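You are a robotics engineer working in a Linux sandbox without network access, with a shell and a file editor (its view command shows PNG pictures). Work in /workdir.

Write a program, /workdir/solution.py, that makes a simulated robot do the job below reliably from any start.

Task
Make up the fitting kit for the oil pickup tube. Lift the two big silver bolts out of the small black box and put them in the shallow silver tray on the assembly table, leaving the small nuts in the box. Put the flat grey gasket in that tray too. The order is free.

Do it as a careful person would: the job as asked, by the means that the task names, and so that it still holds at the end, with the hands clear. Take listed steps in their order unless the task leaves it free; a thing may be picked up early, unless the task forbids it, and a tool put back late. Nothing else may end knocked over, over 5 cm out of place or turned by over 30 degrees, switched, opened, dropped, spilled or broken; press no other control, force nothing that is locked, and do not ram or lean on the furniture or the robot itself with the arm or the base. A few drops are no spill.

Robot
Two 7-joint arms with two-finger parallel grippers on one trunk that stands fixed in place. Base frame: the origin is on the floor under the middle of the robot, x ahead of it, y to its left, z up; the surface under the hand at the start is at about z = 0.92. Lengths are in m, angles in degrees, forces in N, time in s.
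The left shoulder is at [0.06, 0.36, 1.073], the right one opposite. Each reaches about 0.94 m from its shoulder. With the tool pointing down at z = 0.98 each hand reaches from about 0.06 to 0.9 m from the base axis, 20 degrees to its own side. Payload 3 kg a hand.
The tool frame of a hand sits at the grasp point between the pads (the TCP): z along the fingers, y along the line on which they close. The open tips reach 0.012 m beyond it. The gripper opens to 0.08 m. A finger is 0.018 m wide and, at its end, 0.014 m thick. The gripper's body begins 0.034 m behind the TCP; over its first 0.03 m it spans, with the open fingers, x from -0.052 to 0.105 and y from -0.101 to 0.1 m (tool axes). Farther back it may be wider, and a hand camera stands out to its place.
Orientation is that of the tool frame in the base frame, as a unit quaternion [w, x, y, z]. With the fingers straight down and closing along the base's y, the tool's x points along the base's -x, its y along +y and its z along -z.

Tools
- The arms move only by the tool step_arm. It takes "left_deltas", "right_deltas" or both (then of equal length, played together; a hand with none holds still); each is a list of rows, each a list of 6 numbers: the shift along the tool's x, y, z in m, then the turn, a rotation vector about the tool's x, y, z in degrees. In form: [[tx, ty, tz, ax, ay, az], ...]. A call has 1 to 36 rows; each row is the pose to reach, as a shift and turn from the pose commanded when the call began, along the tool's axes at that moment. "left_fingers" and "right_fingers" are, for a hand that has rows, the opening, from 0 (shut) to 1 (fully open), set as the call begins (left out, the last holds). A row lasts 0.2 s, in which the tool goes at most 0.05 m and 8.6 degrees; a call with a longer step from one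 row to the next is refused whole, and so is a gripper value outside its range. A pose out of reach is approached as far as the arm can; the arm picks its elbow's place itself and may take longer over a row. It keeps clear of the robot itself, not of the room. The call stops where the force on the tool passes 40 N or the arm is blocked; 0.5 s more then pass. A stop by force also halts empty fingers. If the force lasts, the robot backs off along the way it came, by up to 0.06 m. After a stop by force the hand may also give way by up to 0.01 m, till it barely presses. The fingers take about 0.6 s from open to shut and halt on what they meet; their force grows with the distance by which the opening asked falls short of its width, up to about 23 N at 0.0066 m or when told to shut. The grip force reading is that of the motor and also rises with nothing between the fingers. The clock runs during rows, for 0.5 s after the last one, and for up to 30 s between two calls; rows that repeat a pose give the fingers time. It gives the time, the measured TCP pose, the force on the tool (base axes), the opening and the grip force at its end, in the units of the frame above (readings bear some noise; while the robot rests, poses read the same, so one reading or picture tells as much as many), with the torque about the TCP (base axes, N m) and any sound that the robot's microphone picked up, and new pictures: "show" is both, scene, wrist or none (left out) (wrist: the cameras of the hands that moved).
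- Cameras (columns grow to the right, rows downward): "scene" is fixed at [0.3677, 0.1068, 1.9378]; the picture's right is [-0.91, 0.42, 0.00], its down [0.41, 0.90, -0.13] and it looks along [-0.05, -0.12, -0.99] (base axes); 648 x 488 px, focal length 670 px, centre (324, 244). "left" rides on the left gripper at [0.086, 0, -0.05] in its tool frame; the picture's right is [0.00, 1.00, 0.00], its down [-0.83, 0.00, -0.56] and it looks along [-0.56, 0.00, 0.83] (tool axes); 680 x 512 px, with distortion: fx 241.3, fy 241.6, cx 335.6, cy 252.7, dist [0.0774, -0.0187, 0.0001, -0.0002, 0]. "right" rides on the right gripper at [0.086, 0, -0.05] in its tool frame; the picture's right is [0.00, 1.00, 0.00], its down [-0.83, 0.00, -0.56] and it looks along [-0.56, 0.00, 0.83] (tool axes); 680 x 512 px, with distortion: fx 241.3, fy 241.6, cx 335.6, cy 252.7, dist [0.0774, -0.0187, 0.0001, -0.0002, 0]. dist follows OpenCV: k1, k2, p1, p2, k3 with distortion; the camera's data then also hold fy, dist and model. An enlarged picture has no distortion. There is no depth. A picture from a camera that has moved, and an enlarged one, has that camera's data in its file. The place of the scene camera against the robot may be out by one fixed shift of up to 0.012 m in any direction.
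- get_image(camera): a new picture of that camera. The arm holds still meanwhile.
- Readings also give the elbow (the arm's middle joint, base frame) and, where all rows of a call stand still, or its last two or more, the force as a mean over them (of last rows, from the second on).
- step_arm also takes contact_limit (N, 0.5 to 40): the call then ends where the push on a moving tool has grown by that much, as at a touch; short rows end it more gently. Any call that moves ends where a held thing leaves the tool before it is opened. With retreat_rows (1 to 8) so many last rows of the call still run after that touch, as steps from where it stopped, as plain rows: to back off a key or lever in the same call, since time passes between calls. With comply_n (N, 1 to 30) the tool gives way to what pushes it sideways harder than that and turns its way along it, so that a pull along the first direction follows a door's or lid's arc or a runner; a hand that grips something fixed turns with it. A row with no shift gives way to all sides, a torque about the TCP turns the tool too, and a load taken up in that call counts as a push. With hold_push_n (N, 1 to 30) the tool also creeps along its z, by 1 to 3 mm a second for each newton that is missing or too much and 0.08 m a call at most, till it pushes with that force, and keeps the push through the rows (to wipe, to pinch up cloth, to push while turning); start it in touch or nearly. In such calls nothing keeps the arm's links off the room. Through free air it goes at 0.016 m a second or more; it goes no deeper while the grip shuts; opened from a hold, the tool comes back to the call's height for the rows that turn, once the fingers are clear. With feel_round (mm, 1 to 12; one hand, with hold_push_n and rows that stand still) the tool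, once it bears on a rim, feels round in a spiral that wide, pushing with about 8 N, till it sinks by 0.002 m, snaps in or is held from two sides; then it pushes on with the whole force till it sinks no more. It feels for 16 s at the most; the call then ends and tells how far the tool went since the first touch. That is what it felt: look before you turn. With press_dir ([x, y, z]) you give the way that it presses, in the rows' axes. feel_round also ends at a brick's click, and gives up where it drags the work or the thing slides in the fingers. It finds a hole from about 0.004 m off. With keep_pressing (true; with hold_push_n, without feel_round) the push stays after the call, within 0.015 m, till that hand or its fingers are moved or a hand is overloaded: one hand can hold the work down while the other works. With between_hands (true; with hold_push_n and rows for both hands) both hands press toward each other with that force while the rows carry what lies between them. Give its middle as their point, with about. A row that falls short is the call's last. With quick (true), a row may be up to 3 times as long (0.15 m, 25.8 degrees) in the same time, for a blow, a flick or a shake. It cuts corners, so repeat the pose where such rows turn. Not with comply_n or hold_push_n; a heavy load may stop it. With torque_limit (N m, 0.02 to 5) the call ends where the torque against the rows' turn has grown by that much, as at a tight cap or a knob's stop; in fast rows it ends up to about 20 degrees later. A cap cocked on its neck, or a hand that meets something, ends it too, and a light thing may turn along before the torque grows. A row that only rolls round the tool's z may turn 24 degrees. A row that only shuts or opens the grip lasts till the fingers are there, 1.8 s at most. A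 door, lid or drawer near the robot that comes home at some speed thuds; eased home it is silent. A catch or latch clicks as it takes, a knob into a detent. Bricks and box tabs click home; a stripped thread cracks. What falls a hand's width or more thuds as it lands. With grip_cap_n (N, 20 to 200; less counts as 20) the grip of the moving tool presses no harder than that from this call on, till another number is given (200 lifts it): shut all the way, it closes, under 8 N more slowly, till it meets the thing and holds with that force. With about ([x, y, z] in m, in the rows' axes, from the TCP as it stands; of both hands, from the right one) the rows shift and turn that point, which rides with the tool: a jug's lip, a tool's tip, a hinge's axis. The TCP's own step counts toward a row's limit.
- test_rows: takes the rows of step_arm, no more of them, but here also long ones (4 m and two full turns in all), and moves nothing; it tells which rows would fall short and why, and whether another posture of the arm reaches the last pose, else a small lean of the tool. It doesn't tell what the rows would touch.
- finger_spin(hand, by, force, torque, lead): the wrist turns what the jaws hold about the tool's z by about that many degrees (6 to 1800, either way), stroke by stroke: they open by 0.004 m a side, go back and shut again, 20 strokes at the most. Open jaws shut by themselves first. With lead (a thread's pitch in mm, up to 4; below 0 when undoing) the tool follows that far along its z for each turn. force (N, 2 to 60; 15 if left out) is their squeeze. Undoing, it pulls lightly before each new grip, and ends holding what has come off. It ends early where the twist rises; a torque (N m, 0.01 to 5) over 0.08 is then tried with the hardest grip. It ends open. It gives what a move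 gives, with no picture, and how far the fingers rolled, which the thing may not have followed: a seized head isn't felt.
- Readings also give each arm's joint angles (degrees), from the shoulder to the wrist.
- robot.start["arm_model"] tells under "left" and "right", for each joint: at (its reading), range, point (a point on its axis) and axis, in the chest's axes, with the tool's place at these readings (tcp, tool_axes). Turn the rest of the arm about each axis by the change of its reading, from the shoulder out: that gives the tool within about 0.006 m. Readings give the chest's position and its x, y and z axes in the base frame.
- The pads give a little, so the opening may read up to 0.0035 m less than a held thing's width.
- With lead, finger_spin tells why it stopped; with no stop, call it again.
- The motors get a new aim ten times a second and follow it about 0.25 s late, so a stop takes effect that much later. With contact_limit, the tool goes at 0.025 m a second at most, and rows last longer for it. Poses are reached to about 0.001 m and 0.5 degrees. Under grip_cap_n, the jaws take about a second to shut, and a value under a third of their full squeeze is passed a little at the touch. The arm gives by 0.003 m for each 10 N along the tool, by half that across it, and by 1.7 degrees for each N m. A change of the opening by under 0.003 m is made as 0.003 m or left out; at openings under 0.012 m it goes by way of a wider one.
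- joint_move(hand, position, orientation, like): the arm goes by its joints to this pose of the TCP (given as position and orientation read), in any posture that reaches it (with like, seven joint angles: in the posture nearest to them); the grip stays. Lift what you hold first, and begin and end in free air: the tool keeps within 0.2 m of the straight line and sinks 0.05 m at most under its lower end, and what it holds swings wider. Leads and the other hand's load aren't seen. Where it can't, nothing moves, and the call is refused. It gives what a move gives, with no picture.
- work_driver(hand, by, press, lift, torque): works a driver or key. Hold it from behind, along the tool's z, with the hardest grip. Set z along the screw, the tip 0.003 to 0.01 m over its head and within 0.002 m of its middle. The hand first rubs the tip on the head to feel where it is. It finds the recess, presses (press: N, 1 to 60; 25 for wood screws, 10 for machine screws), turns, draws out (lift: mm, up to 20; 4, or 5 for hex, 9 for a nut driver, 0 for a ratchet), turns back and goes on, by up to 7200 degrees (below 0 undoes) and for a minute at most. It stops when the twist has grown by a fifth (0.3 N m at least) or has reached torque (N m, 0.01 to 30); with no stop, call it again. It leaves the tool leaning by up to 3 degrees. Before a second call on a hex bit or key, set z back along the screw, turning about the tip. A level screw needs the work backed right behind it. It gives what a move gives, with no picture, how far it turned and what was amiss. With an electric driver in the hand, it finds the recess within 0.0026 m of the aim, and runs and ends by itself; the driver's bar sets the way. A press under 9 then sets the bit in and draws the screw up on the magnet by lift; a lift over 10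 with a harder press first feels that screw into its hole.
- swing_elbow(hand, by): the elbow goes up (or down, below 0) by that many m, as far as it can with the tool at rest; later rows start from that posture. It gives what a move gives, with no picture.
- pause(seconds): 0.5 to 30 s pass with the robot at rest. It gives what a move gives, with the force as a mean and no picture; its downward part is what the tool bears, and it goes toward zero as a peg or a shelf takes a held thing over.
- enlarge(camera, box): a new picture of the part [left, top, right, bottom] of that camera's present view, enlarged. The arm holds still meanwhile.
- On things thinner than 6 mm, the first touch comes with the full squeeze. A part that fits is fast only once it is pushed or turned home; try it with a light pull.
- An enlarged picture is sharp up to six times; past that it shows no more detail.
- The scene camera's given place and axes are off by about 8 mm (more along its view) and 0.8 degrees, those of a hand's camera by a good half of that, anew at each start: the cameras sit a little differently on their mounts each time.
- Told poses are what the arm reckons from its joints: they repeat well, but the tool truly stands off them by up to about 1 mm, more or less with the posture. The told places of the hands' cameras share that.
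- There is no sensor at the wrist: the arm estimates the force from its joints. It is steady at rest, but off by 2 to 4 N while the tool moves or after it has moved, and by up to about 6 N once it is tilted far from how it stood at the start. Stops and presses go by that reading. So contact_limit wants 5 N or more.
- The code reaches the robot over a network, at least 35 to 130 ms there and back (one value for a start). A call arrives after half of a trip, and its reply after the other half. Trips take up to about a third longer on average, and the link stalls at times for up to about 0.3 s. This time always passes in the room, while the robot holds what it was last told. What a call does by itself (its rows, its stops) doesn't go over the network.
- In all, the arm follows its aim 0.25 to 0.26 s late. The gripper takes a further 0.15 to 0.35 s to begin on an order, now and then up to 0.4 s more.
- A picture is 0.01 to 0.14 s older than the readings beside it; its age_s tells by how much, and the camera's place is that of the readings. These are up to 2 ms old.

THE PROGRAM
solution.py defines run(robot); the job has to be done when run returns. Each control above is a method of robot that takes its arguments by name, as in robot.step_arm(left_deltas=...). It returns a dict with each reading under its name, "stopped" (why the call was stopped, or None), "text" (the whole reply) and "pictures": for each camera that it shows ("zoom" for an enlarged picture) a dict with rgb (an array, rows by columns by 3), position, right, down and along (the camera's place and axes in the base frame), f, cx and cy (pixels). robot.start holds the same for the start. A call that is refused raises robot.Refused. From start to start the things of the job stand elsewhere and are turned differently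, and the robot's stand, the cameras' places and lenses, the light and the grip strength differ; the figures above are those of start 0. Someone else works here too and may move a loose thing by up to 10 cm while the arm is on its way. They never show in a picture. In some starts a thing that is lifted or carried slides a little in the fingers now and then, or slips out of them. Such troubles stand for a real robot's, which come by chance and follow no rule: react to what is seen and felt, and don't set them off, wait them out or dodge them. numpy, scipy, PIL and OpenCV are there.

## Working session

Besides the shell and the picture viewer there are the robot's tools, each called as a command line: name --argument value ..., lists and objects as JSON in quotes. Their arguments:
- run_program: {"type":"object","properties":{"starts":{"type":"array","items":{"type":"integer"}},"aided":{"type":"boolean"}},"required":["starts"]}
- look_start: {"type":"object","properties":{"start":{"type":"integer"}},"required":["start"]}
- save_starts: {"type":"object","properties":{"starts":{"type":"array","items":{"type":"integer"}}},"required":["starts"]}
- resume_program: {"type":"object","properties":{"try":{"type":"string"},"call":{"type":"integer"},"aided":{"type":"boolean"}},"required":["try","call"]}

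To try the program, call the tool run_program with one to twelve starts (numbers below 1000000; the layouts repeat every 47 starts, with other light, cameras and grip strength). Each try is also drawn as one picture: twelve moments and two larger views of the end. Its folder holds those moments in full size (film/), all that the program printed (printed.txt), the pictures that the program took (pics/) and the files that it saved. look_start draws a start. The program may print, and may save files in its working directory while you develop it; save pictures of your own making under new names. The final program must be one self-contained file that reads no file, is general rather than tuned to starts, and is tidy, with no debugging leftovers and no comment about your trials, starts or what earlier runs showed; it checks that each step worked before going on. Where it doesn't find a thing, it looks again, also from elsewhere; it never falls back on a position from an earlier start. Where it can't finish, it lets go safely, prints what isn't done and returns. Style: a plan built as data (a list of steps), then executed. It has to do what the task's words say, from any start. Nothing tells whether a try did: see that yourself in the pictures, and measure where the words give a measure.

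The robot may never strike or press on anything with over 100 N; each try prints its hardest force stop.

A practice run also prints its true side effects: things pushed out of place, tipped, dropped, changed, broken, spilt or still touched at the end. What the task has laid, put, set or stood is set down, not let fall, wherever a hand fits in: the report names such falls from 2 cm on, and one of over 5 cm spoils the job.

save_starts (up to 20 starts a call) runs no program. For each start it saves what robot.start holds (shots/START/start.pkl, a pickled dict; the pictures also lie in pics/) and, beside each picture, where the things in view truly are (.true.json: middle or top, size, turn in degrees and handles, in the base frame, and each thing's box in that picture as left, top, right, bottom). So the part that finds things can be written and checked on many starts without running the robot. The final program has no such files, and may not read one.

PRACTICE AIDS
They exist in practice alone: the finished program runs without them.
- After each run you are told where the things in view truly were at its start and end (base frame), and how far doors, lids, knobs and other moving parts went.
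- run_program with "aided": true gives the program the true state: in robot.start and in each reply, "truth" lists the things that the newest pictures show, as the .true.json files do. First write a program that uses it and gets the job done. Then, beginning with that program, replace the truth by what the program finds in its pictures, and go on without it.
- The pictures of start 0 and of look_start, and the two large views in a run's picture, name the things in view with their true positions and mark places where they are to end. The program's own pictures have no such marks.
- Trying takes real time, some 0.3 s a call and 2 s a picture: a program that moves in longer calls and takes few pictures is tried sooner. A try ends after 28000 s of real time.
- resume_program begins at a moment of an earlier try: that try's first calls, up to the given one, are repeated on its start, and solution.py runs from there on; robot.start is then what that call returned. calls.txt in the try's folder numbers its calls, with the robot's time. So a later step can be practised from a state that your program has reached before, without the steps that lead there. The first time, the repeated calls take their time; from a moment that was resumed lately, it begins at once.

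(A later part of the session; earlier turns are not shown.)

```bash
cd /workdir/runs/003_start0; ls . pics film | tr '\n' ' '; cut -c1-260 printed.txt | grep -v "'position'" | head -100; head -8 calls.txt | cut -c1-200
```

```text
.: calls.txt film film.png pics printed.txt solution.py  film: 00_0s.png 01_2s.png 02_8s.png 03_13s.png 04_20s.png 05_26s.png 06_38s.png 07_43s.png 08_48s.png 09_54s.png 10_64s.png 11_64s.png  pics: 000_left.json 000_left.png 000_right.json 000_right.png 000_scene.json 000_scene.png 002_scene.json 002_scene.png 003_zoom.json 003_zoom.png 004_scene.json 004_scene.png 005_zoom.json 005_zoom.png 007_right.json 007_right.png 008_zoom.json 008_zoom.png 010_right.json 010_right.png 011_zoom.json 011_zoom.png 016_right.json 016_right.png 017_zoom.json 017_zoom.png 020_right.json 020_right.png 021_zoom.json 021_zoom.png 023_right.json 023_right.png 024_zoom.json 024_zoom.png 032_right.json 032_right.png 033_zoom.json 033_zoom.png 035_right.json 035_right.png 036_zoom.json 036_zoom.png 041_right.json 041_right.png 042_zoom.json 042_zoom.png 051_right.json 051_right.png 052_zoom.json 052_zoom.png 054_right.json 054_right.png 055_zoom.json 055_zoom.png 060_right.json 060_right.png 061_zoom.json 061_zoom.png 069_right.json 069_right.png 070_zoom.json 070_zoom.png 073_scene.json 073_scene.png 074_zoom.json 074_zoom.png /workdir/runs/003_start0 ['.link', 'solution.py', 'printed.txt', 'pics'] True 3.13.15 (main, Aug  5 2026, 12:25:43) [GCC 15.3.0]
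<class 'list'> [{'name': 'flange bolt', 'centre': [0.365, -0.03, 0.947], 'size': [0.024, 0.022, 0.046], 'yaw': -90.0, 'tilt': 0, 'foot_top_z': [0.924, 0.969]}, {'name': 'parts tray', 'centre': [0.436, 0.183, 0.935], 'size': [0.16, 0.11, 0.03], 'yaw': 46.0, 'ti
left [0.35 0.55 1.25] -> 2.2 [0.3492, 0.5505, 1.2497] [0.4, -0.2, 0.8] 0.0802 0.1 None
time_s: 2.2
left_position: [0.3492, 0.5505, 1.2497]
left_orientation: [0.001, 0.001, 1.0, -0.002]
left_ft_force: [0.4, -0.2, 0.8]
left_wrist_torque: [0.15, -0.08, -0.07]
left_grip_width: 0.0802
left_finger_force: 0.1
left_joint angles: [-5.7, -40.0, -18.5, 126.9, -11.5, 91.6, -20.5]
left_elbow: [-0.085, 0.3719, 1.3649]
right_position: [0.5699, -0.1848, 1.1958]
right_orientation: [0.0, 0.0, 1.0, 0.0]
right_ft_force: [1.0, -1.3, -1.0]
right_wrist_torque: [0.17, 0.12, 0.08]
right_grip_width: 0.0802
right_finger_force: 0.2
right_joint angles: [13.7, -4.4, 5.1, 105.2, 0.4, 79.1, 18.7]
right_elbow: [0.114, -0.339, 1.394]
left joints allow a turn about the tool's z of: [250.0, -230.0]
chest position: [0.0, -0.0001, 1.073]
chest axes: [[1.0, 0.0, -0.0001], [0.0, 1.0, 0.0001], [0.0001, -0.0001, 1.0]]
dict_keys(['stopped', 'text', 'time_s', 'left_position', 'left_orientation', 'left_ft_force', 'left_wrist_torque', 'left_grip_width', 'left_finger_force', 'left_joint angles', 'left_elbow', 'right_position', 'right_orientation', 'right_ft_force', 'right_wrist_
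3.64 times; it has an f, cx and cy of its own dict_keys(['stopped', 'text', '3.64 times; it has an f, cx and cy of its own', 'truth', 'pictures'])
right [ 0.6022 -0.2437  1.021 ] -> 4.5 [0.6025, -0.2437, 1.0213] [-0.5, 0.2, -1.3] 0.06 0.1 None
right [ 0.578 -0.2    0.961] -> 5.5 [0.5775, -0.2001, 0.9604] [0.3, -2.4, -0.3] 0.06 0.2 None
right [ 0.578 -0.2    0.928] -> 8.2 [0.5786, -0.1988, 0.9327] [0.2, -1.5, 1.0] 0.06 0.1 stopped in row 9 (right hand): the force on the tool changed by as much as was asked; the commanded pose now lies on the row's line, as far along as the tool got
time_s: 8.2
left_position: [0.3497, 0.5499, 1.2494]
left_orientation: [0.0, 0.0, 1.0, 0.0]
left_ft_force: [0.5, 2.6, 3.0]
left_wrist_torque: [-0.3, 0.07, -0.13]
left_grip_width: 0.0802
left_finger_force: 0.1
left_joint angles: [-5.7, -40.0, -18.3, 127.0, -11.6, 91.6, -20.3]
left_elbow: [-0.0851, 0.3709, 1.3651]
right_position: [0.5786, -0.1988, 0.9327]
right_orientation: [0.002, 0.507, 0.862, 0.003]
right_ft_force: [0.2, -1.5, 1.0]
right_wrist_torque: [0.22, -0.04, 0.03]
right_grip_width: 0.06
right_finger_force: 0.1
right_joint angles: [12.6, 10.0, 4.7, 128.2, -1.2, 41.4, 79.0]
right_elbow: [0.191, -0.3241, 1.3701]
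right joints allow a turn about the tool's z of: [40.0, -320.0]
chest position: [-0.0001, 0.0001, 1.073]
chest axes: [[1.0, 0.0, 0.0], [0.0, 1.0, 0.0], [0.0, 0.0, 1.0]]
stopped in row 9 (right hand): the force on the tool changed by as much as was asked; the commanded pose now lies on the row's line, as far along as the tool got
right grip 0.06 -> 9.7 [0.5786, -0.1989, 0.9327] [0.3, -1.4, 0.9] 0.06 0.0 None
right grip 0.034 -> 11.6 [0.5784, -0.1991, 0.9327] [0.0, -1.0, 0.4] 0.0369 9.0 None
right [ 0.578 -0.2    1.   ] -> 13.3 [0.5782, -0.2006, 1.0] [0.8, 0.1, -2.5] 0.0372 9.1 None
right [0.436 0.183 1.02 ] -> 16.7 [0.4371, 0.1843, 1.0204] [0.1, -1.1, -1.9] 0.0369 9.3 None
right [0.436 0.183 0.945] -> 18.2 [0.4358, 0.1829, 0.9452] [-0.5, -1.0, -0.4] 0.0369 9.1 None
right [0.436 0.183 0.928] -> 19.6 [0.4364, 0.1827, 0.9363] [-0.1, -1.6, 1.2] 0.0369 9.4 stopped in row 4 (right hand): the force on the tool changed by as much as was asked; the commanded pose now lies on the row's line, as far along as the tool got
time_s: 19.6
left_position: [0.3498, 0.5499, 1.2494]
left_orientation: [0.0, 0.0, 1.0, 0.0]
left_ft_force: [-2.1, 0.3, 1.7]
left_wrist_torque: [-0.1, -0.17, -0.08]
left_grip_width: 0.0802
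left_finger_force: 0.0
left_joint angles: [-5.8, -40.0, -18.3, 127.0, -11.6, 91.6, -20.3]
left_elbow: [-0.0851, 0.3709, 1.3651]
right_position: [0.4364, 0.1827, 0.9363]
right_orientation: [0.0, 0.374, 0.928, 0.0]
right_ft_force: [-0.1, -1.6, 1.2]
right_wrist_torque: [0.28, -0.05, 0.06]
right_grip_width: 0.0369
right_finger_force: 9.4
right_joint angles: [38.5, 28.9, 19.0, 100.3, -11.3, 52.7, 106.1]
right_elbow: [0.2159, -0.2009, 1.3121]
right joints allow a turn about the tool's z of: [20.0, -340.0]
chest position: [-0.0001, 0.0001, 1.073]
chest axes: [[1.0, 0.0, 0.0], [0.0, 1.0, 0.0], [0.0, 0.0, 1.0]]
stopped in row 4 (right hand): the force on the tool changed by as much as was asked; the commanded pose now lies on the row's line, as far along as the tool got
right grip 0.048 -> 21.6 [0.4364, 0.1827, 0.9364] [-0.2, -1.7, 0.7] 0.0479 0.0 None
right [0.436 0.183 1.04 ] -> 23.5 [0.4354, 0.1821, 1.04] [0.7, -0.3, -3.0] 0.0483 0.0 None
right [ 0.365 -0.03   1.04 ] -> 26.0 [0.366, -0.0287, 1.0403] [-1.1, -1.1, -1.0] 0.03 0.1 None
right [ 0.365 -0.03   0.995] -> 27.0 [0.3639, -0.0299, 0.9952] [-1.4, -1.2, -1.4] 0.03 0.1 None
right [ 0.365 -0.03   0.955] -> 29.5 [0.3654, -0.0293, 0.9633] [0.0, 0.4, -0.2] 0.03 0.0 stopped in row 9 (right hand): the force on the tool changed by as much as was asked; the commanded pose now lies on the row's line, as far along as the tool got
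right grip 0 -> 32.2 [0.3653, -0.0303, 0.9635] [0.9, 0.7, 0.0] 0.0114 23.3 None
right [ 0.365 -0.03   1.03 ] -> 33.5 [0.3647, -0.0301, 1.0292] [0.1, -1.4, -3.6] 0.0114 23.1 None
right [0.4013 0.147  1.03  ] -> 35.6 [0.4019, 0.1468, 1.0303] [0.1, 0.0, -1.9] 0.0114 23.2 None
right [0.4013 0.147  0.963 ] -> 36.9 [0.4008, 0.1467, 0.9636] [0.6, -0.5, -1.2] 0.0114 22.9 None
right [0.4013 0.147  0.948 ] -> 37.9 [0.4008, 0.1468, 0.9634] [0.8, -0.9, -0.8] 0.0114 22.7 stopped in row 2 (right hand): the force on the tool changed by as much as was asked; the commanded pose now lies on the row's line, as far along as the tool got
right grip 0.035 -> 39.8 [0.4008, 0.1468, 0.9634] [0.8, -1.2, -0.7] 0.0353 0.0 None
right [0.4013 0.147  1.04  ] -> 41.1 [0.4019, 0.1469, 1.0399] [0.5, -1.9, -2.3] 0.0353 0.1 None
right [0.315 0.03  1.04 ] -> 42.9 [0.3142, 0.0304, 1.0389] [1.6, -0.6, -1.4] 0.0304 0.1 None
right [0.315 0.03  0.995] -> 43.9 [0.3149, 0.0297, 0.9954] [-0.4, 0.6, -0.1] 0.0304 0.1 None
right [0.315 0.03  0.955] -> 45.3 [0.3151, 0.0302, 0.9875] [0.4, -0.6, 0.3] 0.0304 0.0 stopped in row 4 (right hand): the force on the tool changed by as much as was asked; the commanded pose now lies on the row's line, as far along as the tool got
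right grip 0 -> 47.3 [0.3151, 0.0303, 0.9875] [-0.2, -0.9, 0.0] 0.0 16.3 None
right [0.315 0.03  1.03 ] -> 48.4 [0.3143, 0.0294, 1.0294] [0.4, -1.2, -1.3] 0.0 16.3 None
right [0.4707 0.219  1.03  ] -> 50.9 [0.4714, 0.2192, 1.0311] [-1.4, -2.0, -1.2] 0.0 15.8 None
right [0.4707 0.219  0.963 ] -> 52.2 [0.4705, 0.2194, 0.9633] [-0.4, -0.3, 0.8] 0.0 16.1 None
right [0.4707 0.219  0.948 ] -> 53.5 [0.4711, 0.2186, 0.9468] [-0.4, 0.8, -0.1] 0.0 16.5 None
right grip 0.035 -> 55.5 [0.471, 0.2185, 0.9468] [-0.5, 0.7, -0.3] 0.035 0.1 None
right [0.4707 0.219  1.04  ] -> 57.0 [0.4711, 0.2185, 1.04] [0.1, -2.3, -0.7] 0.035 0.0 None
right [0.4638 0.2118 1.08  ] -> 58.3 [0.4631, 0.2122, 1.081] [0.3, 0.7, -1.6] 0.035 0.1 None
right [ 0.35 -0.55  1.25] -> 63.7 [0.3479, -0.5486, 1.2497] [0.2, -2.2, -1.3] 0.035 0.1 None
1 2.2 s step_arm
2 2.2 s get_image
3 2.2 s enlarge
4 2.3 s get_image
5 2.4 s enlarge
6 4.5 s step_arm
7 4.5 s get_image
8 4.6 s enlarge
```

View /workdir/runs/003_start0/film.png

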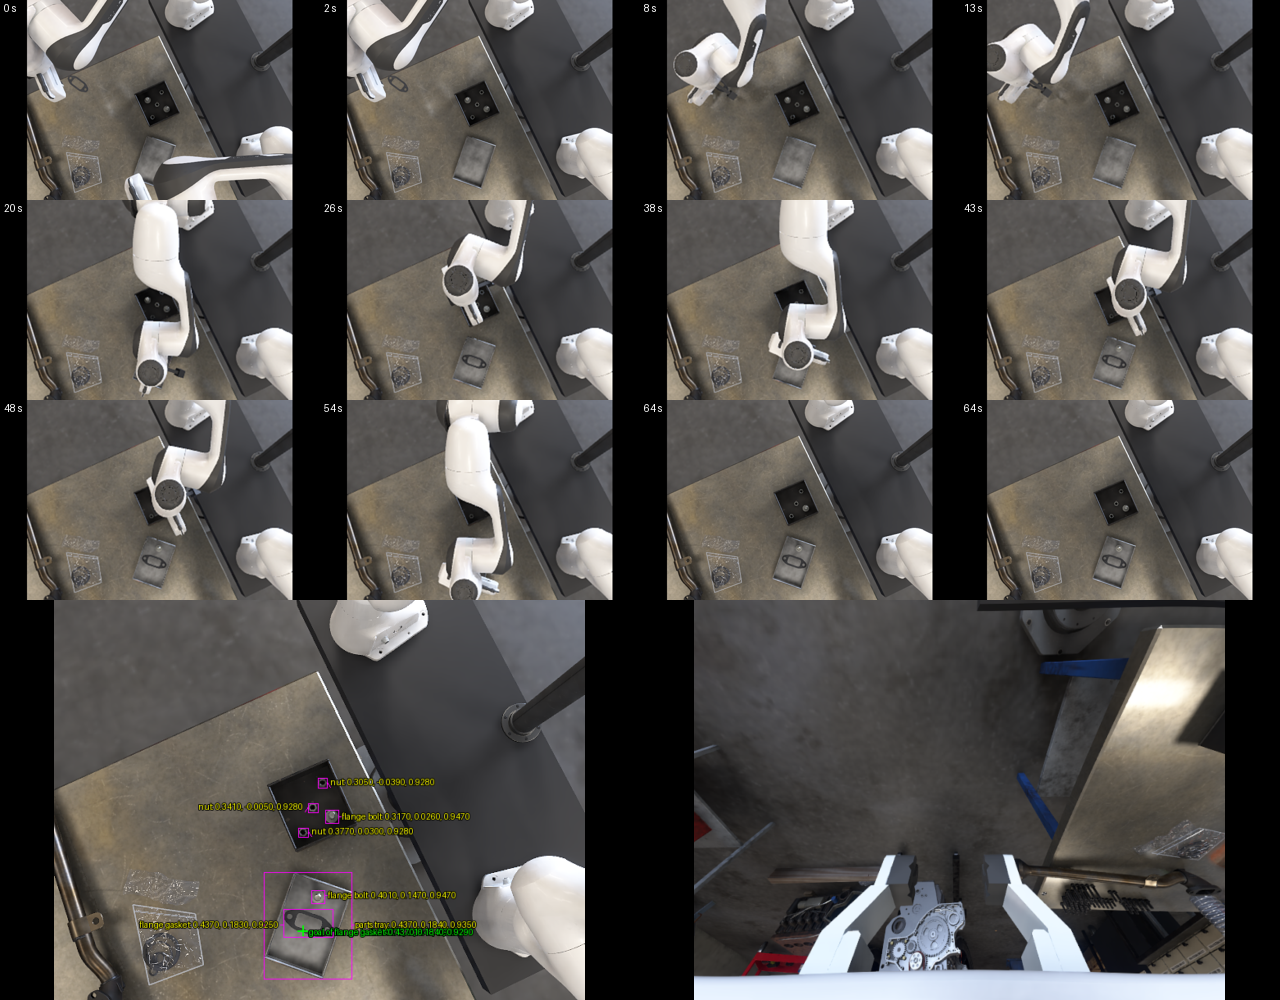

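```bash
cd /workdir; cat > dev/mont.py <<'E'
import sys,cv2,numpy as np
def mont(ims,out,cols=3,w=560,h=420):
    ims=[cv2.resize(i,(w,h),interpolation=cv2.INTER_AREA) for i in ims]
    while len(ims)%cols: ims.append(np.zeros_like(ims[0]))
    cv2.imwrite(out,np.vstack([np.hstack(ims[i:i+cols]) for i in range(0,len(ims),cols)]))
if __name__=='__main__':
    cols=int(sys.argv[1]);w=int(sys.argv[2])
    ims=[]
    for f in sys.argv[3:]:
        i=cv2.imread(f);cv2.putText(i,f.split('/')[-1][:-4],(5,25),0,0.8,(0,255,255),2);ims.append(i)
    mont(ims,'/workdir/dev/m.png',cols,w,w*3//4)
E
cd runs/003_start0/pics; python3 /workdir/dev/mont.py 3 560 003_zoom.png 008_zoom.png 011_zoom.png 021_zoom.png 024_zoom.png 033_zoom.png 036_zoom.png 042_zoom.png 070_zoom.png; cat 008_zoom.json 007_right.json
```

```text
{"position": [0.5604, -0.1681, 1.0723], "right": [0.8748, 0.4845, -0.0035], "down": [0.4026, -0.7226, 0.5619], "along": [0.2697, -0.4929, -0.8272], "f": 598.7, "cx": 340.1, "cy": 475.2, "age_s": 0.045}{"position": [0.5604, -0.168, 1.0725], "right": [0.8752, 0.4838, -0.0033], "down": [0.4018, -0.723, 0.5619], "along": [0.2694, -0.4931, -0.8272], "f": 241.3, "cx": 335.6, "cy": 252.7, "fy": 241.6, "dist": [0.0774, -0.0187, 0.0001, -0.0002, 0], "model": "radial", "age_s": 0.018}
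```

View /workdir/dev/m.png

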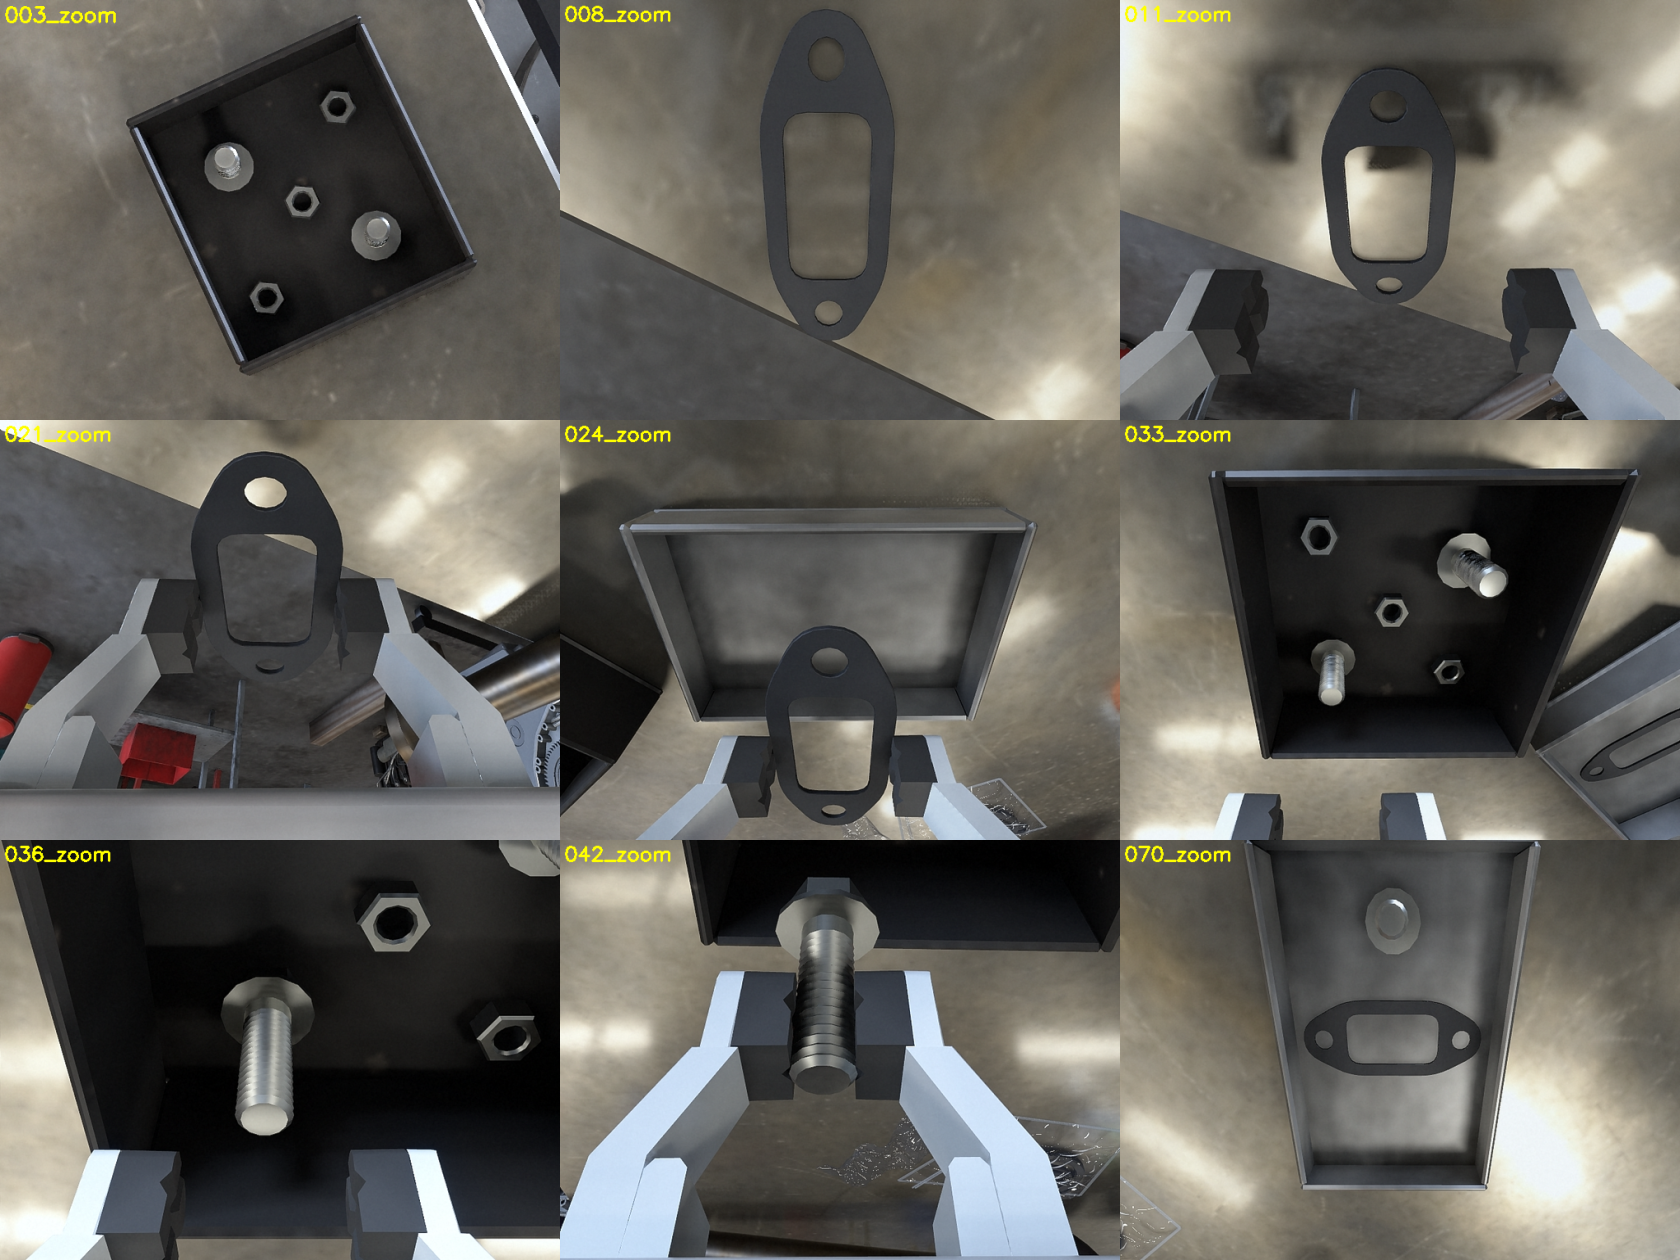

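```bash
cd /workdir; sed '/^def run/,$d' solution.py > dev/lib.py; cat >> dev/lib.py <<'E'
def truth(r,name):
    T=r['truth']
    if name=='bolt': return [t for t in T if t['name']=='flange bolt' and max(t['size'][:2])>0.02]
    if name=='tray': return [t for t in T if t['name']=='parts tray' and t['size'][0]>0.15]
    if name=='box': return [t for t in T if t['name']=='parts tray' and t['size'][0]<0.15]
    if name=='gasket': return [t for t in T if t['name']=='flange gasket']
def camnow(robot,arm):
    c=dict(robot.start['pictures'][arm.side]);p,R=arm.pose()
    c.update(position=p+R@[0.0867,0,-0.0508],right=R@[0,1,0],down=R@[-0.8275,0,-0.5615],along=R@[-0.5615,0,0.8275]);return c
def zoom2(robot,arm,P,rad):
    c=camnow(robot,arm);u,v,z=proj(c,P);h=rad*c['f']/z;H,W=c['rgb'].shape[:2]
    return robot.enlarge(camera=arm.side,box=[int(max(0,u-h)),int(max(0,v-h)),int(min(W,u+h)),int(min(H,v+h))])
E
cat > solution.py <<'E'
import sys; sys.path.insert(0,'/workdir/dev')
from lib import *
def run(robot):
    L,A=Arm(robot,'left'),Arm(robot,'right')
    out=[]
    def save(tag,arm,r): out.append(dict(tag=tag,side=arm.side,pose=arm.pose(),width=arm.last[arm.side+'_grip_width'],pic=list(r['pictures'].values())[0],truth=r.get('truth')))
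    for a in (L,A):
        p,R=a.pose(); save('fingers',a,zoom2(robot,a,p,0.055))
    L.move([0.35,0.55,1.25])
    g=truth(robot.start,'gasket')[0]; gc=np.array(g['centre'])
    r=robot.test_rows(right_deltas=[[-0.1,0,0.1,0,0,0],[-0.4,0,0.2,0,0,0],[0,0,0,0,0,150]]); print({k:v for k,v in r.items() if k!='truth'})
    r=robot.test_rows(right_deltas=[[-0.01,0,0.1,0,0,0]]); print({k:v for k,v in r.items() if k!='truth'})
    A.last=L.last
    for yaw,h,o in [(-70,0.13,0.04),(-70,0.05,0),(20,0.05,0.0),(20,0.15,-0.04),(110,0.1,0.03),(110,0.05,0),(190,0.06,0)]:
        u=np.array([np.cos(np.radians(yaw)),np.sin(np.radians(yaw)),0])
        A.move(gc+u*o+[0,0,h],down(yaw)); 
        save('gasket_early',A,zoom2(robot,A,gc,0.06))
        A.last=robot.pause(seconds=1)
        r=zoom2(robot,A,gc,0.06); save('gasket',A,r); print(truth(r,'gasket'))
    A.move(gc+[0,0,0.15],down(100))
    for w in (0.08,0.05,0.025,0.0):
        A.grip(w); p,R=A.pose(); save('fingers',A,zoom2(robot,A,p,0.055))
    pickle.dump(out,open('data.pkl','wb'))
E
```

```text
(no output)
```

run_program --starts '[1,2,3,7]' --aided true

```text
start 1: the program ran to its end; ended at 43 s after 42 calls; force stops 0; side effects: none; picture: runs/004_start1/film.png
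truly, at the start (base frame, m): flange bolt middle [0.415, -0.03, 0.947], turned -90.0 degrees; parts tray middle [0.561, 0.193, 0.935], turned 120.0 degrees; flange bolt middle [0.365, 0.03, 0.947], turned -90.0 degrees; flange gasket middle [0.671, -0.139, 0.921], turned 145.0 degrees; nut middle [0.355, -0.035, 0.928], turned -90.0 degrees; nut middle [0.39, 0.0, 0.928], turned -90.0 degrees; sponge middle [0.585, 0.5, 0.936]; parts tray middle [0.39, 0.0, 0.947], turned -90.0 degrees; empty plastic bag middle [0.706, 0.012, 0.925], its own corners [[0.661, 0.058, 0.938], [0.637, 0.03, 0.923], [0.746, -0.044, 0.92], [0.775, -0.006, 0.922]], 71% lying open; oil pickup tube middle [0.845, -0.073, 0.938], turned -90.0 degrees; dead blow mallet middle [0.784, 0.433, 0.951], turned -89.0 degrees; seal bag middle [0.731, 0.094, 0.923], turned -90.0 degrees; long flange bolt middle [0.928, -0.149, 0.945], turned -56.0 degrees; long flange bolt middle [0.929, -0.133, 0.945], turned -67.0 degrees; long flange bolt middle [0.93, -0.117, 0.945], turned -81.0 degrees
truly, at the end (base frame, m): flange bolt middle [0.415, -0.03, 0.947], turned -90.0 degrees; parts tray middle [0.561, 0.193, 0.935], turned 120.0 degrees; flange bolt middle [0.365, 0.03, 0.947], turned -90.0 degrees; flange gasket middle [0.671, -0.139, 0.921], turned 145.0 degrees; nut middle [0.355, -0.035, 0.928], turned -90.0 degrees; nut middle [0.39, 0.0, 0.928], turned -90.0 degrees; empty plastic bag middle [0.706, 0.012, 0.925], its own corners [[0.661, 0.058, 0.938], [0.637, 0.03, 0.923], [0.746, -0.044, 0.92], [0.775, -0.006, 0.922]], 71% lying open; oil pickup tube middle [0.845, -0.073, 0.938], turned -90.0 degrees; long flange bolt middle [0.93, -0.117, 0.945], turned -81.0 degrees; long flange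 bolt middle [0.929, -0.102, 0.945], turned -76.0 degrees; seal bag middle [0.731, 0.094, 0.923], turned -90.0 degrees; long flange bolt middle [0.931, -0.084, 0.945], turned -37.0 degrees; parts tray middle [0.39, 0.0, 0.947], turned -90.0 degrees; flange bolt middle [0.963, -0.014, 0.938], turned -48.0 degrees; flange bolt middle [0.964, 0.001, 0.938], turned -52.0 degrees; short flange bolt middle [1.01, -0.049, 0.933], turned -52.0 degrees
 stretched; short by 0.172 m and 0.0 degrees; another posture of the arm reaches the last pose)', 'right hand would fall short': 'row 2, 3 (row 2: the arm is stretched; short by 0.172 m and 0.0 degrees; another posture of the arm reaches the last pose)', 'pictures': {}}
{'stopped': None, 'text': 'every row is in reach', 'every row is in reach': '', 'pictures': {}}
right [ 0.6847 -0.1766  1.051 ] -> 6.0 [0.685, -0.1766, 1.0504] [-0.9, -1.8, -1.6] 0.08 0.1 None
[{'name': 'flange gasket', 'centre': [0.671, -0.139, 0.921], 'size': [0.093, 0.038, 0.002], 'yaw': 145.0, 'tilt': 0, 'foot_top_z': [0.92, 0.922]}]
right [ 0.671 -0.139  0.971] -> 8.9 [0.6713, -0.1386, 0.9708] [-1.4, -0.6, 1.0] 0.08 0.0 None
[{'name': 'flange gasket', 'centre': [0.671, -0.139, 0.921], 'size': [0.093, 0.038, 0.002], 'yaw': 145.0, 'tilt': 0, 'foot_top_z': [0.92, 0.922]}]
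right [ 0.671 -0.139  0.971] -> 13.7 [0.6704, -0.1385, 0.9714] [-1.4, -0.5, -2.8] 0.08 0.1 None
[{'name': 'flange gasket', 'centre': [0.671, -0.139, 0.921], 'size': [0.093, 0.038, 0.002], 'yaw': 145.0, 'tilt': 0, 'foot_top_z': [0.92, 0.922]}]
right [ 0.6334 -0.1527  1.071 ] -> 17.4 [0.6337, -0.153, 1.0705] [-0.1, 0.5, -1.6] 0.08 0.0 None
[{'name': 'flange gasket', 'centre': [0.671, -0.139, 0.921], 'size': [0.093, 0.038, 0.002], 'yaw': 145.0, 'tilt': 0, 'foot_top_z': [0.92, 0.922]}]
right [ 0.6607 -0.1108  1.021 ] -> 22.2 [0.6602, -0.1108, 1.02] [-2.1, 1.0, -1.7] 0.08 0.1 None
[{'name': 'flange gasket', 'centre': [0.671, -0.139, 0.921], 'size': [0.093, 0.038, 0.002], 'yaw': 145.0, 'tilt': 0, 'foot_top_z': [0.92, 0.922]}]
right [ 0.671 -0.139  0.971] -> 25.7 [0.6712, -0.1383, 0.9712] [-1.5, -0.7, -2.0] 0.08 0.0 None
[{'name': 'flange gasket', 'centre': [0.671, -0.139, 0.921], 'size': [0.093, 0.038, 0.002], 'yaw': 145.0, 'tilt': 0, 'foot_top_z': [0.92, 0.922]}]
right [ 0.671 -0.139  0.981] -> 30.2 [0.6706, -0.1396, 0.9818] [-1.1, -1.0, -0.4] 0.08 0.1 None
[{'name': 'flange gasket', 'centre': [0.671, -0.139, 0.921], 'size': [0.093, 0.038, 0.002], 'yaw': 145.0, 'tilt': 0, 'foot_top_z': [0.92, 0.922]}]
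right [ 0.671 -0.139  1.071] -> 35.0 [0.6708, -0.1387, 1.0708] [-2.7, -1.0, -1.9] 0.08 0.0 None
right grip 0.08 -> 36.6 [0.6707, -0.1387, 1.0706] [-2.8, -1.0, -2.0] 0.08 0.0 None
right grip 0.05 -> 38.6 [0.6707, -0.1387, 1.0706] [-2.8, -1.0, -1.9] 0.0499 0.0 None
right grip 0.025 -> 40.7 [0.6707, -0.1387, 1.0706] [-2.8, -1.0, -1.9] 0.0251 0.1 None
right grip 0.0 -> 42.9 [0.6707, -0.1387, 1.0706] [-2.7, -1.0, -1.9] 0.0 25.9 None

start 2: the program ran to its end; ended at 39 s after 42 calls; force stops 0; side effects: none; picture: runs/004_start2/film.png
truly, at the start (base frame, m): flange bolt middle [0.415, -0.03, 0.947], turned -90.0 degrees; parts tray middle [0.445, 0.185, 0.935], turned -139.0 degrees; flange bolt middle [0.365, 0.03, 0.947], turned -90.0 degrees; flange gasket middle [0.576, -0.112, 0.921], turned -5.0 degrees; nut middle [0.355, -0.035, 0.928], turned -90.0 degrees; nut middle [0.425, 0.035, 0.928], turned -90.0 degrees; nut middle [0.39, 0.0, 0.928], turned -90.0 degrees; empty plastic bag middle [0.706, 0.012, 0.925], its own corners [[0.661, 0.058, 0.938], [0.637, 0.03, 0.923], [0.746, -0.044, 0.92], [0.775, -0.006, 0.922]], 71% lying open; oil pickup tube middle [0.845, -0.073, 0.938], turned -90.0 degrees; sponge middle [0.585, 0.5, 0.936]; dead blow mallet middle [0.784, 0.433, 0.951], turned -89.0 degrees; parts tray middle [0.39, 0.0, 0.947], turned -90.0 degrees; seal bag middle [0.731, 0.094, 0.923], turned -90.0 degrees; long flange bolt middle [0.929, -0.133, 0.945], turned -67.0 degrees; long flange bolt middle [0.928, -0.149, 0.945], turned -56.0 degrees; long flange bolt middle [0.93, -0.117, 0.945], turned -81.0 degrees
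truly, at the end (base frame, m): flange bolt middle [0.415, -0.03, 0.947], turned -90.0 degrees; parts tray middle [0.445, 0.185, 0.935], turned -139.0 degrees; flange bolt middle [0.365, 0.03, 0.947], turned -90.0 degrees; flange gasket middle [0.576, -0.112, 0.921], turned -5.0 degrees; nut middle [0.355, -0.035, 0.928], turned -90.0 degrees; nut middle [0.425, 0.035, 0.928], turned -90.0 degrees; nut middle [0.39, 0.0, 0.928], turned -90.0 degrees; empty plastic bag middle [0.706, 0.012, 0.925], its own corners [[0.661, 0.058, 0.938], [0.637, 0.03, 0.923], [0.746, -0.044, 0.92], [0.775, -0.006, 0.922]], 71% lying open; parts tray middle [0.39, 0.0, 0.947], turned -90.0 degrees; oil pickup tube middle [0.845, -0.073, 0.938], turned -90.0 degrees; seal bag middle [0.731, 0.094, 0.923], turned -90.0 degrees; long flange bolt middle [0.929, -0.133, 0.945], turned -67.0 degrees; long flange bolt middle [0.929, -0.102, 0.945], turned -76.0 degrees; long flange bolt middle [0.93, -0.117, 0.945], turned -81.0 degrees; long flange bolt middle [0.928, -0.149, 0.945], turned -56.0 degrees; long flange bolt middle [0.931, -0.084, 0.945], turned -37.0 degrees
: row 2, 3 (row 2: the arm is stretched; short by 0.229 m and 0.0 degrees; another posture of the arm reaches the last pose)', 'right hand would fall short': 'row 2, 3 (row 2: the arm is stretched; short by 0.229 m and 0.0 degrees; another posture of the arm reaches the last pose)', 'pictures': {}}
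{'stopped': None, 'text': 'every row is in reach', 'every row is in reach': '', 'pictures': {}}
right [ 0.5897 -0.1496  1.051 ] -> 5.0 [0.5898, -0.149, 1.0509] [1.8, 0.2, -0.5] 0.08 0.1 None
[{'name': 'flange gasket', 'centre': [0.576, -0.112, 0.921], 'size': [0.093, 0.038, 0.002], 'yaw': -5.0, 'tilt': 0, 'foot_top_z': [0.92, 0.922]}]
right [ 0.576 -0.112  0.971] -> 8.1 [0.575, -0.1121, 0.9713] [1.4, 0.9, 0.1] 0.08 0.0 None
[{'name': 'flange gasket', 'centre': [0.576, -0.112, 0.921], 'size': [0.093, 0.038, 0.002], 'yaw': -5.0, 'tilt': 0, 'foot_top_z': [0.92, 0.922]}]
right [ 0.576 -0.112  0.971] -> 12.7 [0.5764, -0.1113, 0.9706] [0.7, 0.9, -1.2] 0.08 0.1 None
[{'name': 'flange gasket', 'centre': [0.576, -0.112, 0.921], 'size': [0.093, 0.038, 0.002], 'yaw': -5.0, 'tilt': 0, 'foot_top_z': [0.92, 0.922]}]
right [ 0.5384 -0.1257  1.071 ] -> 15.5 [0.5385, -0.1266, 1.0712] [-0.2, 0.7, -0.8] 0.08 0.1 None
[{'name': 'flange gasket', 'centre': [0.576, -0.112, 0.921], 'size': [0.093, 0.038, 0.002], 'yaw': -5.0, 'tilt': 0, 'foot_top_z': [0.92, 0.922]}]
right [ 0.5657 -0.0838  1.021 ] -> 20.1 [0.5655, -0.0839, 1.0212] [2.2, 1.2, -0.1] 0.08 0.0 None
[{'name': 'flange gasket', 'centre': [0.576, -0.112, 0.921], 'size': [0.093, 0.038, 0.002], 'yaw': -5.0, 'tilt': 0, 'foot_top_z': [0.92, 0.922]}]
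right [ 0.576 -0.112  0.971] -> 22.7 [0.5759, -0.1119, 0.9706] [1.5, 1.4, -0.7] 0.08 0.1 None
[{'name': 'flange gasket', 'centre': [0.576, -0.112, 0.921], 'size': [0.093, 0.038, 0.002], 'yaw': -5.0, 'tilt': 0, 'foot_top_z': [0.92, 0.922]}]
right [ 0.576 -0.112  0.981] -> 27.1 [0.5763, -0.1119, 0.981] [2.1, -0.5, -1.5] 0.08 0.1 None
[{'name': 'flange gasket', 'centre': [0.576, -0.112, 0.921], 'size': [0.093, 0.038, 0.002], 'yaw': -5.0, 'tilt': 0, 'foot_top_z': [0.92, 0.922]}]
right [ 0.576 -0.112  1.071] -> 31.8 [0.5764, -0.1127, 1.0714] [1.2, 1.6, -1.0] 0.08 0.1 None
right grip 0.08 -> 33.3 [0.5764, -0.1127, 1.0712] [1.2, 1.5, -0.9] 0.08 0.1 None
right grip 0.05 -> 35.3 [0.5764, -0.1127, 1.0712] [1.1, 1.7, -0.8] 0.05 0.0 None
right grip 0.025 -> 37.1 [0.5764, -0.1127, 1.0712] [1.1, 1.6, -0.9] 0.025 0.0 None
right grip 0.0 -> 38.9 [0.5764, -0.1127, 1.0712] [1.3, 1.8, -1.0] 0.0 22.4 None

start 3: the program ran to its end; ended at 40 s after 42 calls; force stops 0; side effects: none; picture: runs/004_start3/film.png
truly, at the start (base frame, m): flange bolt middle [0.415, -0.03, 0.947], turned -90.0 degrees; parts tray middle [0.538, 0.204, 0.935], turned -34.0 degrees; flange bolt middle [0.365, 0.03, 0.947], turned -90.0 degrees; flange gasket middle [0.586, -0.103, 0.921], turned -10.0 degrees; nut middle [0.355, -0.035, 0.928], turned -90.0 degrees; nut middle [0.425, 0.035, 0.928], turned -90.0 degrees; nut middle [0.39, 0.0, 0.928], turned -90.0 degrees; parts tray middle [0.39, 0.0, 0.947], turned -90.0 degrees; empty plastic bag middle [0.706, 0.012, 0.925], its own corners [[0.661, 0.058, 0.938], [0.637, 0.03, 0.923], [0.746, -0.044, 0.92], [0.775, -0.006, 0.922]], 71% lying open; sponge middle [0.585, 0.5, 0.936]; oil pickup tube middle [0.845, -0.073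, 0.938], turned -90.0 degrees; seal bag middle [0.731, 0.094, 0.923], turned -90.0 degrees; dead blow mallet middle [0.784, 0.433, 0.951], turned -89.0 degrees
truly, at the end (base frame, m): flange bolt middle [0.415, -0.03, 0.947], turned -90.0 degrees; parts tray middle [0.538, 0.204, 0.935], turned -34.0 degrees; flange bolt middle [0.365, 0.03, 0.947], turned -90.0 degrees; flange gasket middle [0.586, -0.103, 0.921], turned -10.0 degrees; nut middle [0.355, -0.035, 0.928], turned -90.0 degrees; nut middle [0.425, 0.035, 0.928], turned -90.0 degrees; nut middle [0.39, 0.0, 0.928], turned -90.0 degrees; empty plastic bag middle [0.706, 0.012, 0.925], its own corners [[0.661, 0.058, 0.938], [0.637, 0.03, 0.923], [0.746, -0.044, 0.92], [0.775, -0.006, 0.922]], 71% lying open; parts tray middle [0.39, 0.0, 0.947], turned -90.0 degrees; oil pickup tube middle [0.845, -0.073, 0.938], turned -90.0 degrees; seal bag middle [0.731, 0.094, 0.923], turned -90.0 degrees; long flange bolt middle [0.929, -0.133, 0.945], turned -67.0 degrees; long flange bolt middle [0.93, -0.117, 0.945], turned -81.0 degrees; long flange bolt middle [0.928, -0.149, 0.945], turned -56.0 degrees; sponge middle [0.585, 0.5, 0.936]; fuel injector middle [0.575, 0.73, 0.995], turned -90.0 degrees
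2: the arm is stretched; short by 0.159 m and 0.0 degrees; another posture of the arm reaches the last pose)', 'right hand would fall short': 'row 2, 3 (row 2: the arm is stretched; short by 0.159 m and 0.0 degrees; another posture of the arm reaches the last pose)', 'pictures': {}}
{'stopped': None, 'text': 'every row is in reach', 'every row is in reach': '', 'pictures': {}}
right [ 0.5997 -0.1406  1.051 ] -> 5.1 [0.5994, -0.1407, 1.0512] [-1.3, -0.1, 1.4] 0.08 0.1 None
[{'name': 'flange gasket', 'centre': [0.586, -0.103, 0.921], 'size': [0.093, 0.038, 0.002], 'yaw': -10.0, 'tilt': 0, 'foot_top_z': [0.92, 0.922]}]
right [ 0.586 -0.103  0.971] -> 8.0 [0.5865, -0.102, 0.9712] [0.0, -1.4, 1.1] 0.08 0.0 None
[{'name': 'flange gasket', 'centre': [0.586, -0.103, 0.921], 'size': [0.093, 0.038, 0.002], 'yaw': -10.0, 'tilt': 0, 'foot_top_z': [0.92, 0.922]}]
right [ 0.586 -0.103  0.971] -> 12.7 [0.586, -0.1026, 0.9711] [-0.3, 0.8, -0.9] 0.08 0.1 None
[{'name': 'flange gasket', 'centre': [0.586, -0.103, 0.921], 'size': [0.093, 0.038, 0.002], 'yaw': -10.0, 'tilt': 0, 'foot_top_z': [0.92, 0.922]}]
right [ 0.5484 -0.1167  1.071 ] -> 15.7 [0.5481, -0.1176, 1.0708] [-0.6, 0.2, 0.4] 0.08 0.1 None
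[{'name': 'flange gasket', 'centre': [0.586, -0.103, 0.921], 'size': [0.093, 0.038, 0.002], 'yaw': -10.0, 'tilt': 0, 'foot_top_z': [0.92, 0.922]}]
right [ 0.5757 -0.0748  1.021 ] -> 20.4 [0.5762, -0.0742, 1.0206] [-1.4, -0.1, 1.1] 0.08 0.0 None
[{'name': 'flange gasket', 'centre': [0.586, -0.103, 0.921], 'size': [0.093, 0.038, 0.002], 'yaw': -10.0, 'tilt': 0, 'foot_top_z': [0.92, 0.922]}]
right [ 0.586 -0.103  0.971] -> 23.2 [0.5866, -0.1028, 0.9714] [-0.4, 0.1, 0.4] 0.08 0.0 None
[{'name': 'flange gasket', 'centre': [0.586, -0.103, 0.921], 'size': [0.093, 0.038, 0.002], 'yaw': -10.0, 'tilt': 0, 'foot_top_z': [0.92, 0.922]}]
right [ 0.586 -0.103  0.981] -> 27.6 [0.5857, -0.103, 0.9811] [0.6, 0.2, -1.7] 0.08 0.1 None
[{'name': 'flange gasket', 'centre': [0.586, -0.103, 0.921], 'size': [0.093, 0.038, 0.002], 'yaw': -10.0, 'tilt': 0, 'foot_top_z': [0.92, 0.922]}]
right [ 0.586 -0.103  1.071] -> 32.4 [0.5857, -0.1034, 1.0713] [-0.2, 0.5, -0.3] 0.08 0.1 None
right grip 0.08 -> 34.0 [0.5857, -0.1033, 1.0713] [-0.1, 0.5, -0.6] 0.08 0.0 None
right grip 0.05 -> 36.3 [0.5857, -0.1033, 1.0713] [-0.1, 0.5, -0.4] 0.0499 0.0 None
right grip 0.025 -> 38.3 [0.5857, -0.1033, 1.0713] [-0.2, 0.4, -0.5] 0.025 0.1 None
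right grip 0.0 -> 40.4 [0.5857, -0.1033, 1.0713] [-0.1, 0.3, -0.5] 0.0 22.9 None

start 7: the program ran to its end; ended at 43 s after 42 calls; force stops 0; side effects: none; picture: runs/004_start7/film.png
truly, at the start (base frame, m): flange bolt middle [0.415, -0.03, 0.947], turned -90.0 degrees; parts tray middle [0.558, 0.0, 0.935], turned -84.0 degrees; flange bolt middle [0.365, 0.03, 0.947], turned -90.0 degrees; flange gasket middle [0.544, -0.162, 0.921], turned -23.0 degrees; nut middle [0.355, -0.035, 0.928], turned -90.0 degrees; nut middle [0.425, 0.035, 0.928], turned -90.0 degrees; nut middle [0.39, 0.0, 0.928], turned -90.0 degrees; parts tray middle [0.39, 0.0, 0.947], turned -90.0 degrees; seal bag middle [0.731, 0.094, 0.923], turned -90.0 degrees; empty plastic bag middle [0.706, 0.012, 0.925], its own corners [[0.661, 0.058, 0.938], [0.637, 0.03, 0.923], [0.746, -0.044, 0.92], [0.775, -0.006, 0.922]], 71% lying open; sponge middle [0.585, 0.5, 0.936]; dead blow mallet middle [0.784, 0.433, 0.951], turned -89.0 degrees
truly, at the end (base frame, m): flange bolt middle [0.415, -0.03, 0.947], turned -90.0 degrees; parts tray middle [0.558, 0.0, 0.935], turned -84.0 degrees; flange bolt middle [0.365, 0.03, 0.947], turned -90.0 degrees; flange gasket middle [0.544, -0.162, 0.921], turned -23.0 degrees; nut middle [0.355, -0.035, 0.928], turned -90.0 degrees; nut middle [0.425, 0.035, 0.928], turned -90.0 degrees; nut middle [0.39, 0.0, 0.928], turned -90.0 degrees; parts tray middle [0.39, 0.0, 0.947], turned -90.0 degrees; empty plastic bag middle [0.706, 0.012, 0.925], its own corners [[0.661, 0.058, 0.938], [0.637, 0.03, 0.923], [0.746, -0.044, 0.92], [0.775, -0.006, 0.922]], 71% lying open; oil pickup tube middle [0.845, -0.073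, 0.938], turned -90.0 degrees; seal bag middle [0.731, 0.094, 0.923], turned -90.0 degrees; sponge middle [0.585, 0.5, 0.936]; piston middle [0.67, 0.62, 0.972], turned -70.0 degrees
rm is stretched; short by 0.146 m and 0.0 degrees; another posture of the arm reaches the last pose)', 'right hand would fall short': 'row 2, 3 (row 2: the arm is stretched; short by 0.146 m and 0.0 degrees; another posture of the arm reaches the last pose)', 'pictures': {}}
{'stopped': None, 'text': 'every row is in reach', 'every row is in reach': '', 'pictures': {}}
right [ 0.5577 -0.1996  1.051 ] -> 5.7 [0.5579, -0.1991, 1.0512] [0.1, 1.4, 1.4] 0.0801 0.2 None
[{'name': 'flange gasket', 'centre': [0.544, -0.162, 0.921], 'size': [0.093, 0.038, 0.002], 'yaw': -23.0, 'tilt': 0, 'foot_top_z': [0.92, 0.922]}]
right [ 0.544 -0.162  0.971] -> 8.8 [0.5443, -0.1617, 0.9709] [-0.5, -0.6, 1.6] 0.0801 0.1 None
[{'name': 'flange gasket', 'centre': [0.544, -0.162, 0.921], 'size': [0.093, 0.038, 0.002], 'yaw': -23.0, 'tilt': 0, 'foot_top_z': [0.92, 0.922]}]
right [ 0.544 -0.162  0.971] -> 13.7 [0.5438, -0.1615, 0.9711] [-1.0, 0.8, 1.6] 0.0801 0.1 None
[{'name': 'flange gasket', 'centre': [0.544, -0.162, 0.921], 'size': [0.093, 0.038, 0.002], 'yaw': -23.0, 'tilt': 0, 'foot_top_z': [0.92, 0.922]}]
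right [ 0.5064 -0.1757  1.071 ] -> 16.8 [0.506, -0.1761, 1.0703] [1.2, 2.2, -0.6] 0.0801 0.0 None
[{'name': 'flange gasket', 'centre': [0.544, -0.162, 0.921], 'size': [0.093, 0.038, 0.002], 'yaw': -23.0, 'tilt': 0, 'foot_top_z': [0.92, 0.922]}]
right [ 0.5337 -0.1338  1.021 ] -> 21.7 [0.5341, -0.134, 1.0211] [0.8, 2.1, 2.8] 0.0801 0.1 None
[{'name': 'flange gasket', 'centre': [0.544, -0.162, 0.921], 'size': [0.093, 0.038, 0.002], 'yaw': -23.0, 'tilt': 0, 'foot_top_z': [0.92, 0.922]}]
right [ 0.544 -0.162  0.971] -> 24.5 [0.5437, -0.1621, 0.9707] [0.8, 1.3, 0.9] 0.0801 0.0 None
[{'name': 'flange gasket', 'centre': [0.544, -0.162, 0.921], 'size': [0.093, 0.038, 0.002], 'yaw': -23.0, 'tilt': 0, 'foot_top_z': [0.92, 0.922]}]
right [ 0.544 -0.162  0.981] -> 29.2 [0.5445, -0.162, 0.9812] [0.3, 2.1, -0.3] 0.0801 0.0 None
[{'name': 'flange gasket', 'centre': [0.544, -0.162, 0.921], 'size': [0.093, 0.038, 0.002], 'yaw': -23.0, 'tilt': 0, 'foot_top_z': [0.92, 0.922]}]
right [ 0.544 -0.162  1.071] -> 34.3 [0.5439, -0.1617, 1.0713] [1.2, 2.0, 0.9] 0.0801 0.1 None
right grip 0.08 -> 35.9 [0.5439, -0.1617, 1.0713] [1.1, 1.8, -0.2] 0.0801 0.1 None
right grip 0.05 -> 38.2 [0.5439, -0.1617, 1.0713] [1.1, 1.9, -0.1] 0.0501 0.0 None
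right grip 0.025 -> 40.4 [0.5439, -0.1617, 1.0713] [1.0, 2.0, -0.2] 0.0249 0.1 None
right grip 0.0 -> 42.5 [0.5439, -0.1617, 1.0713] [1.0, 1.9, -0.1] 0.0 20.7 None
```

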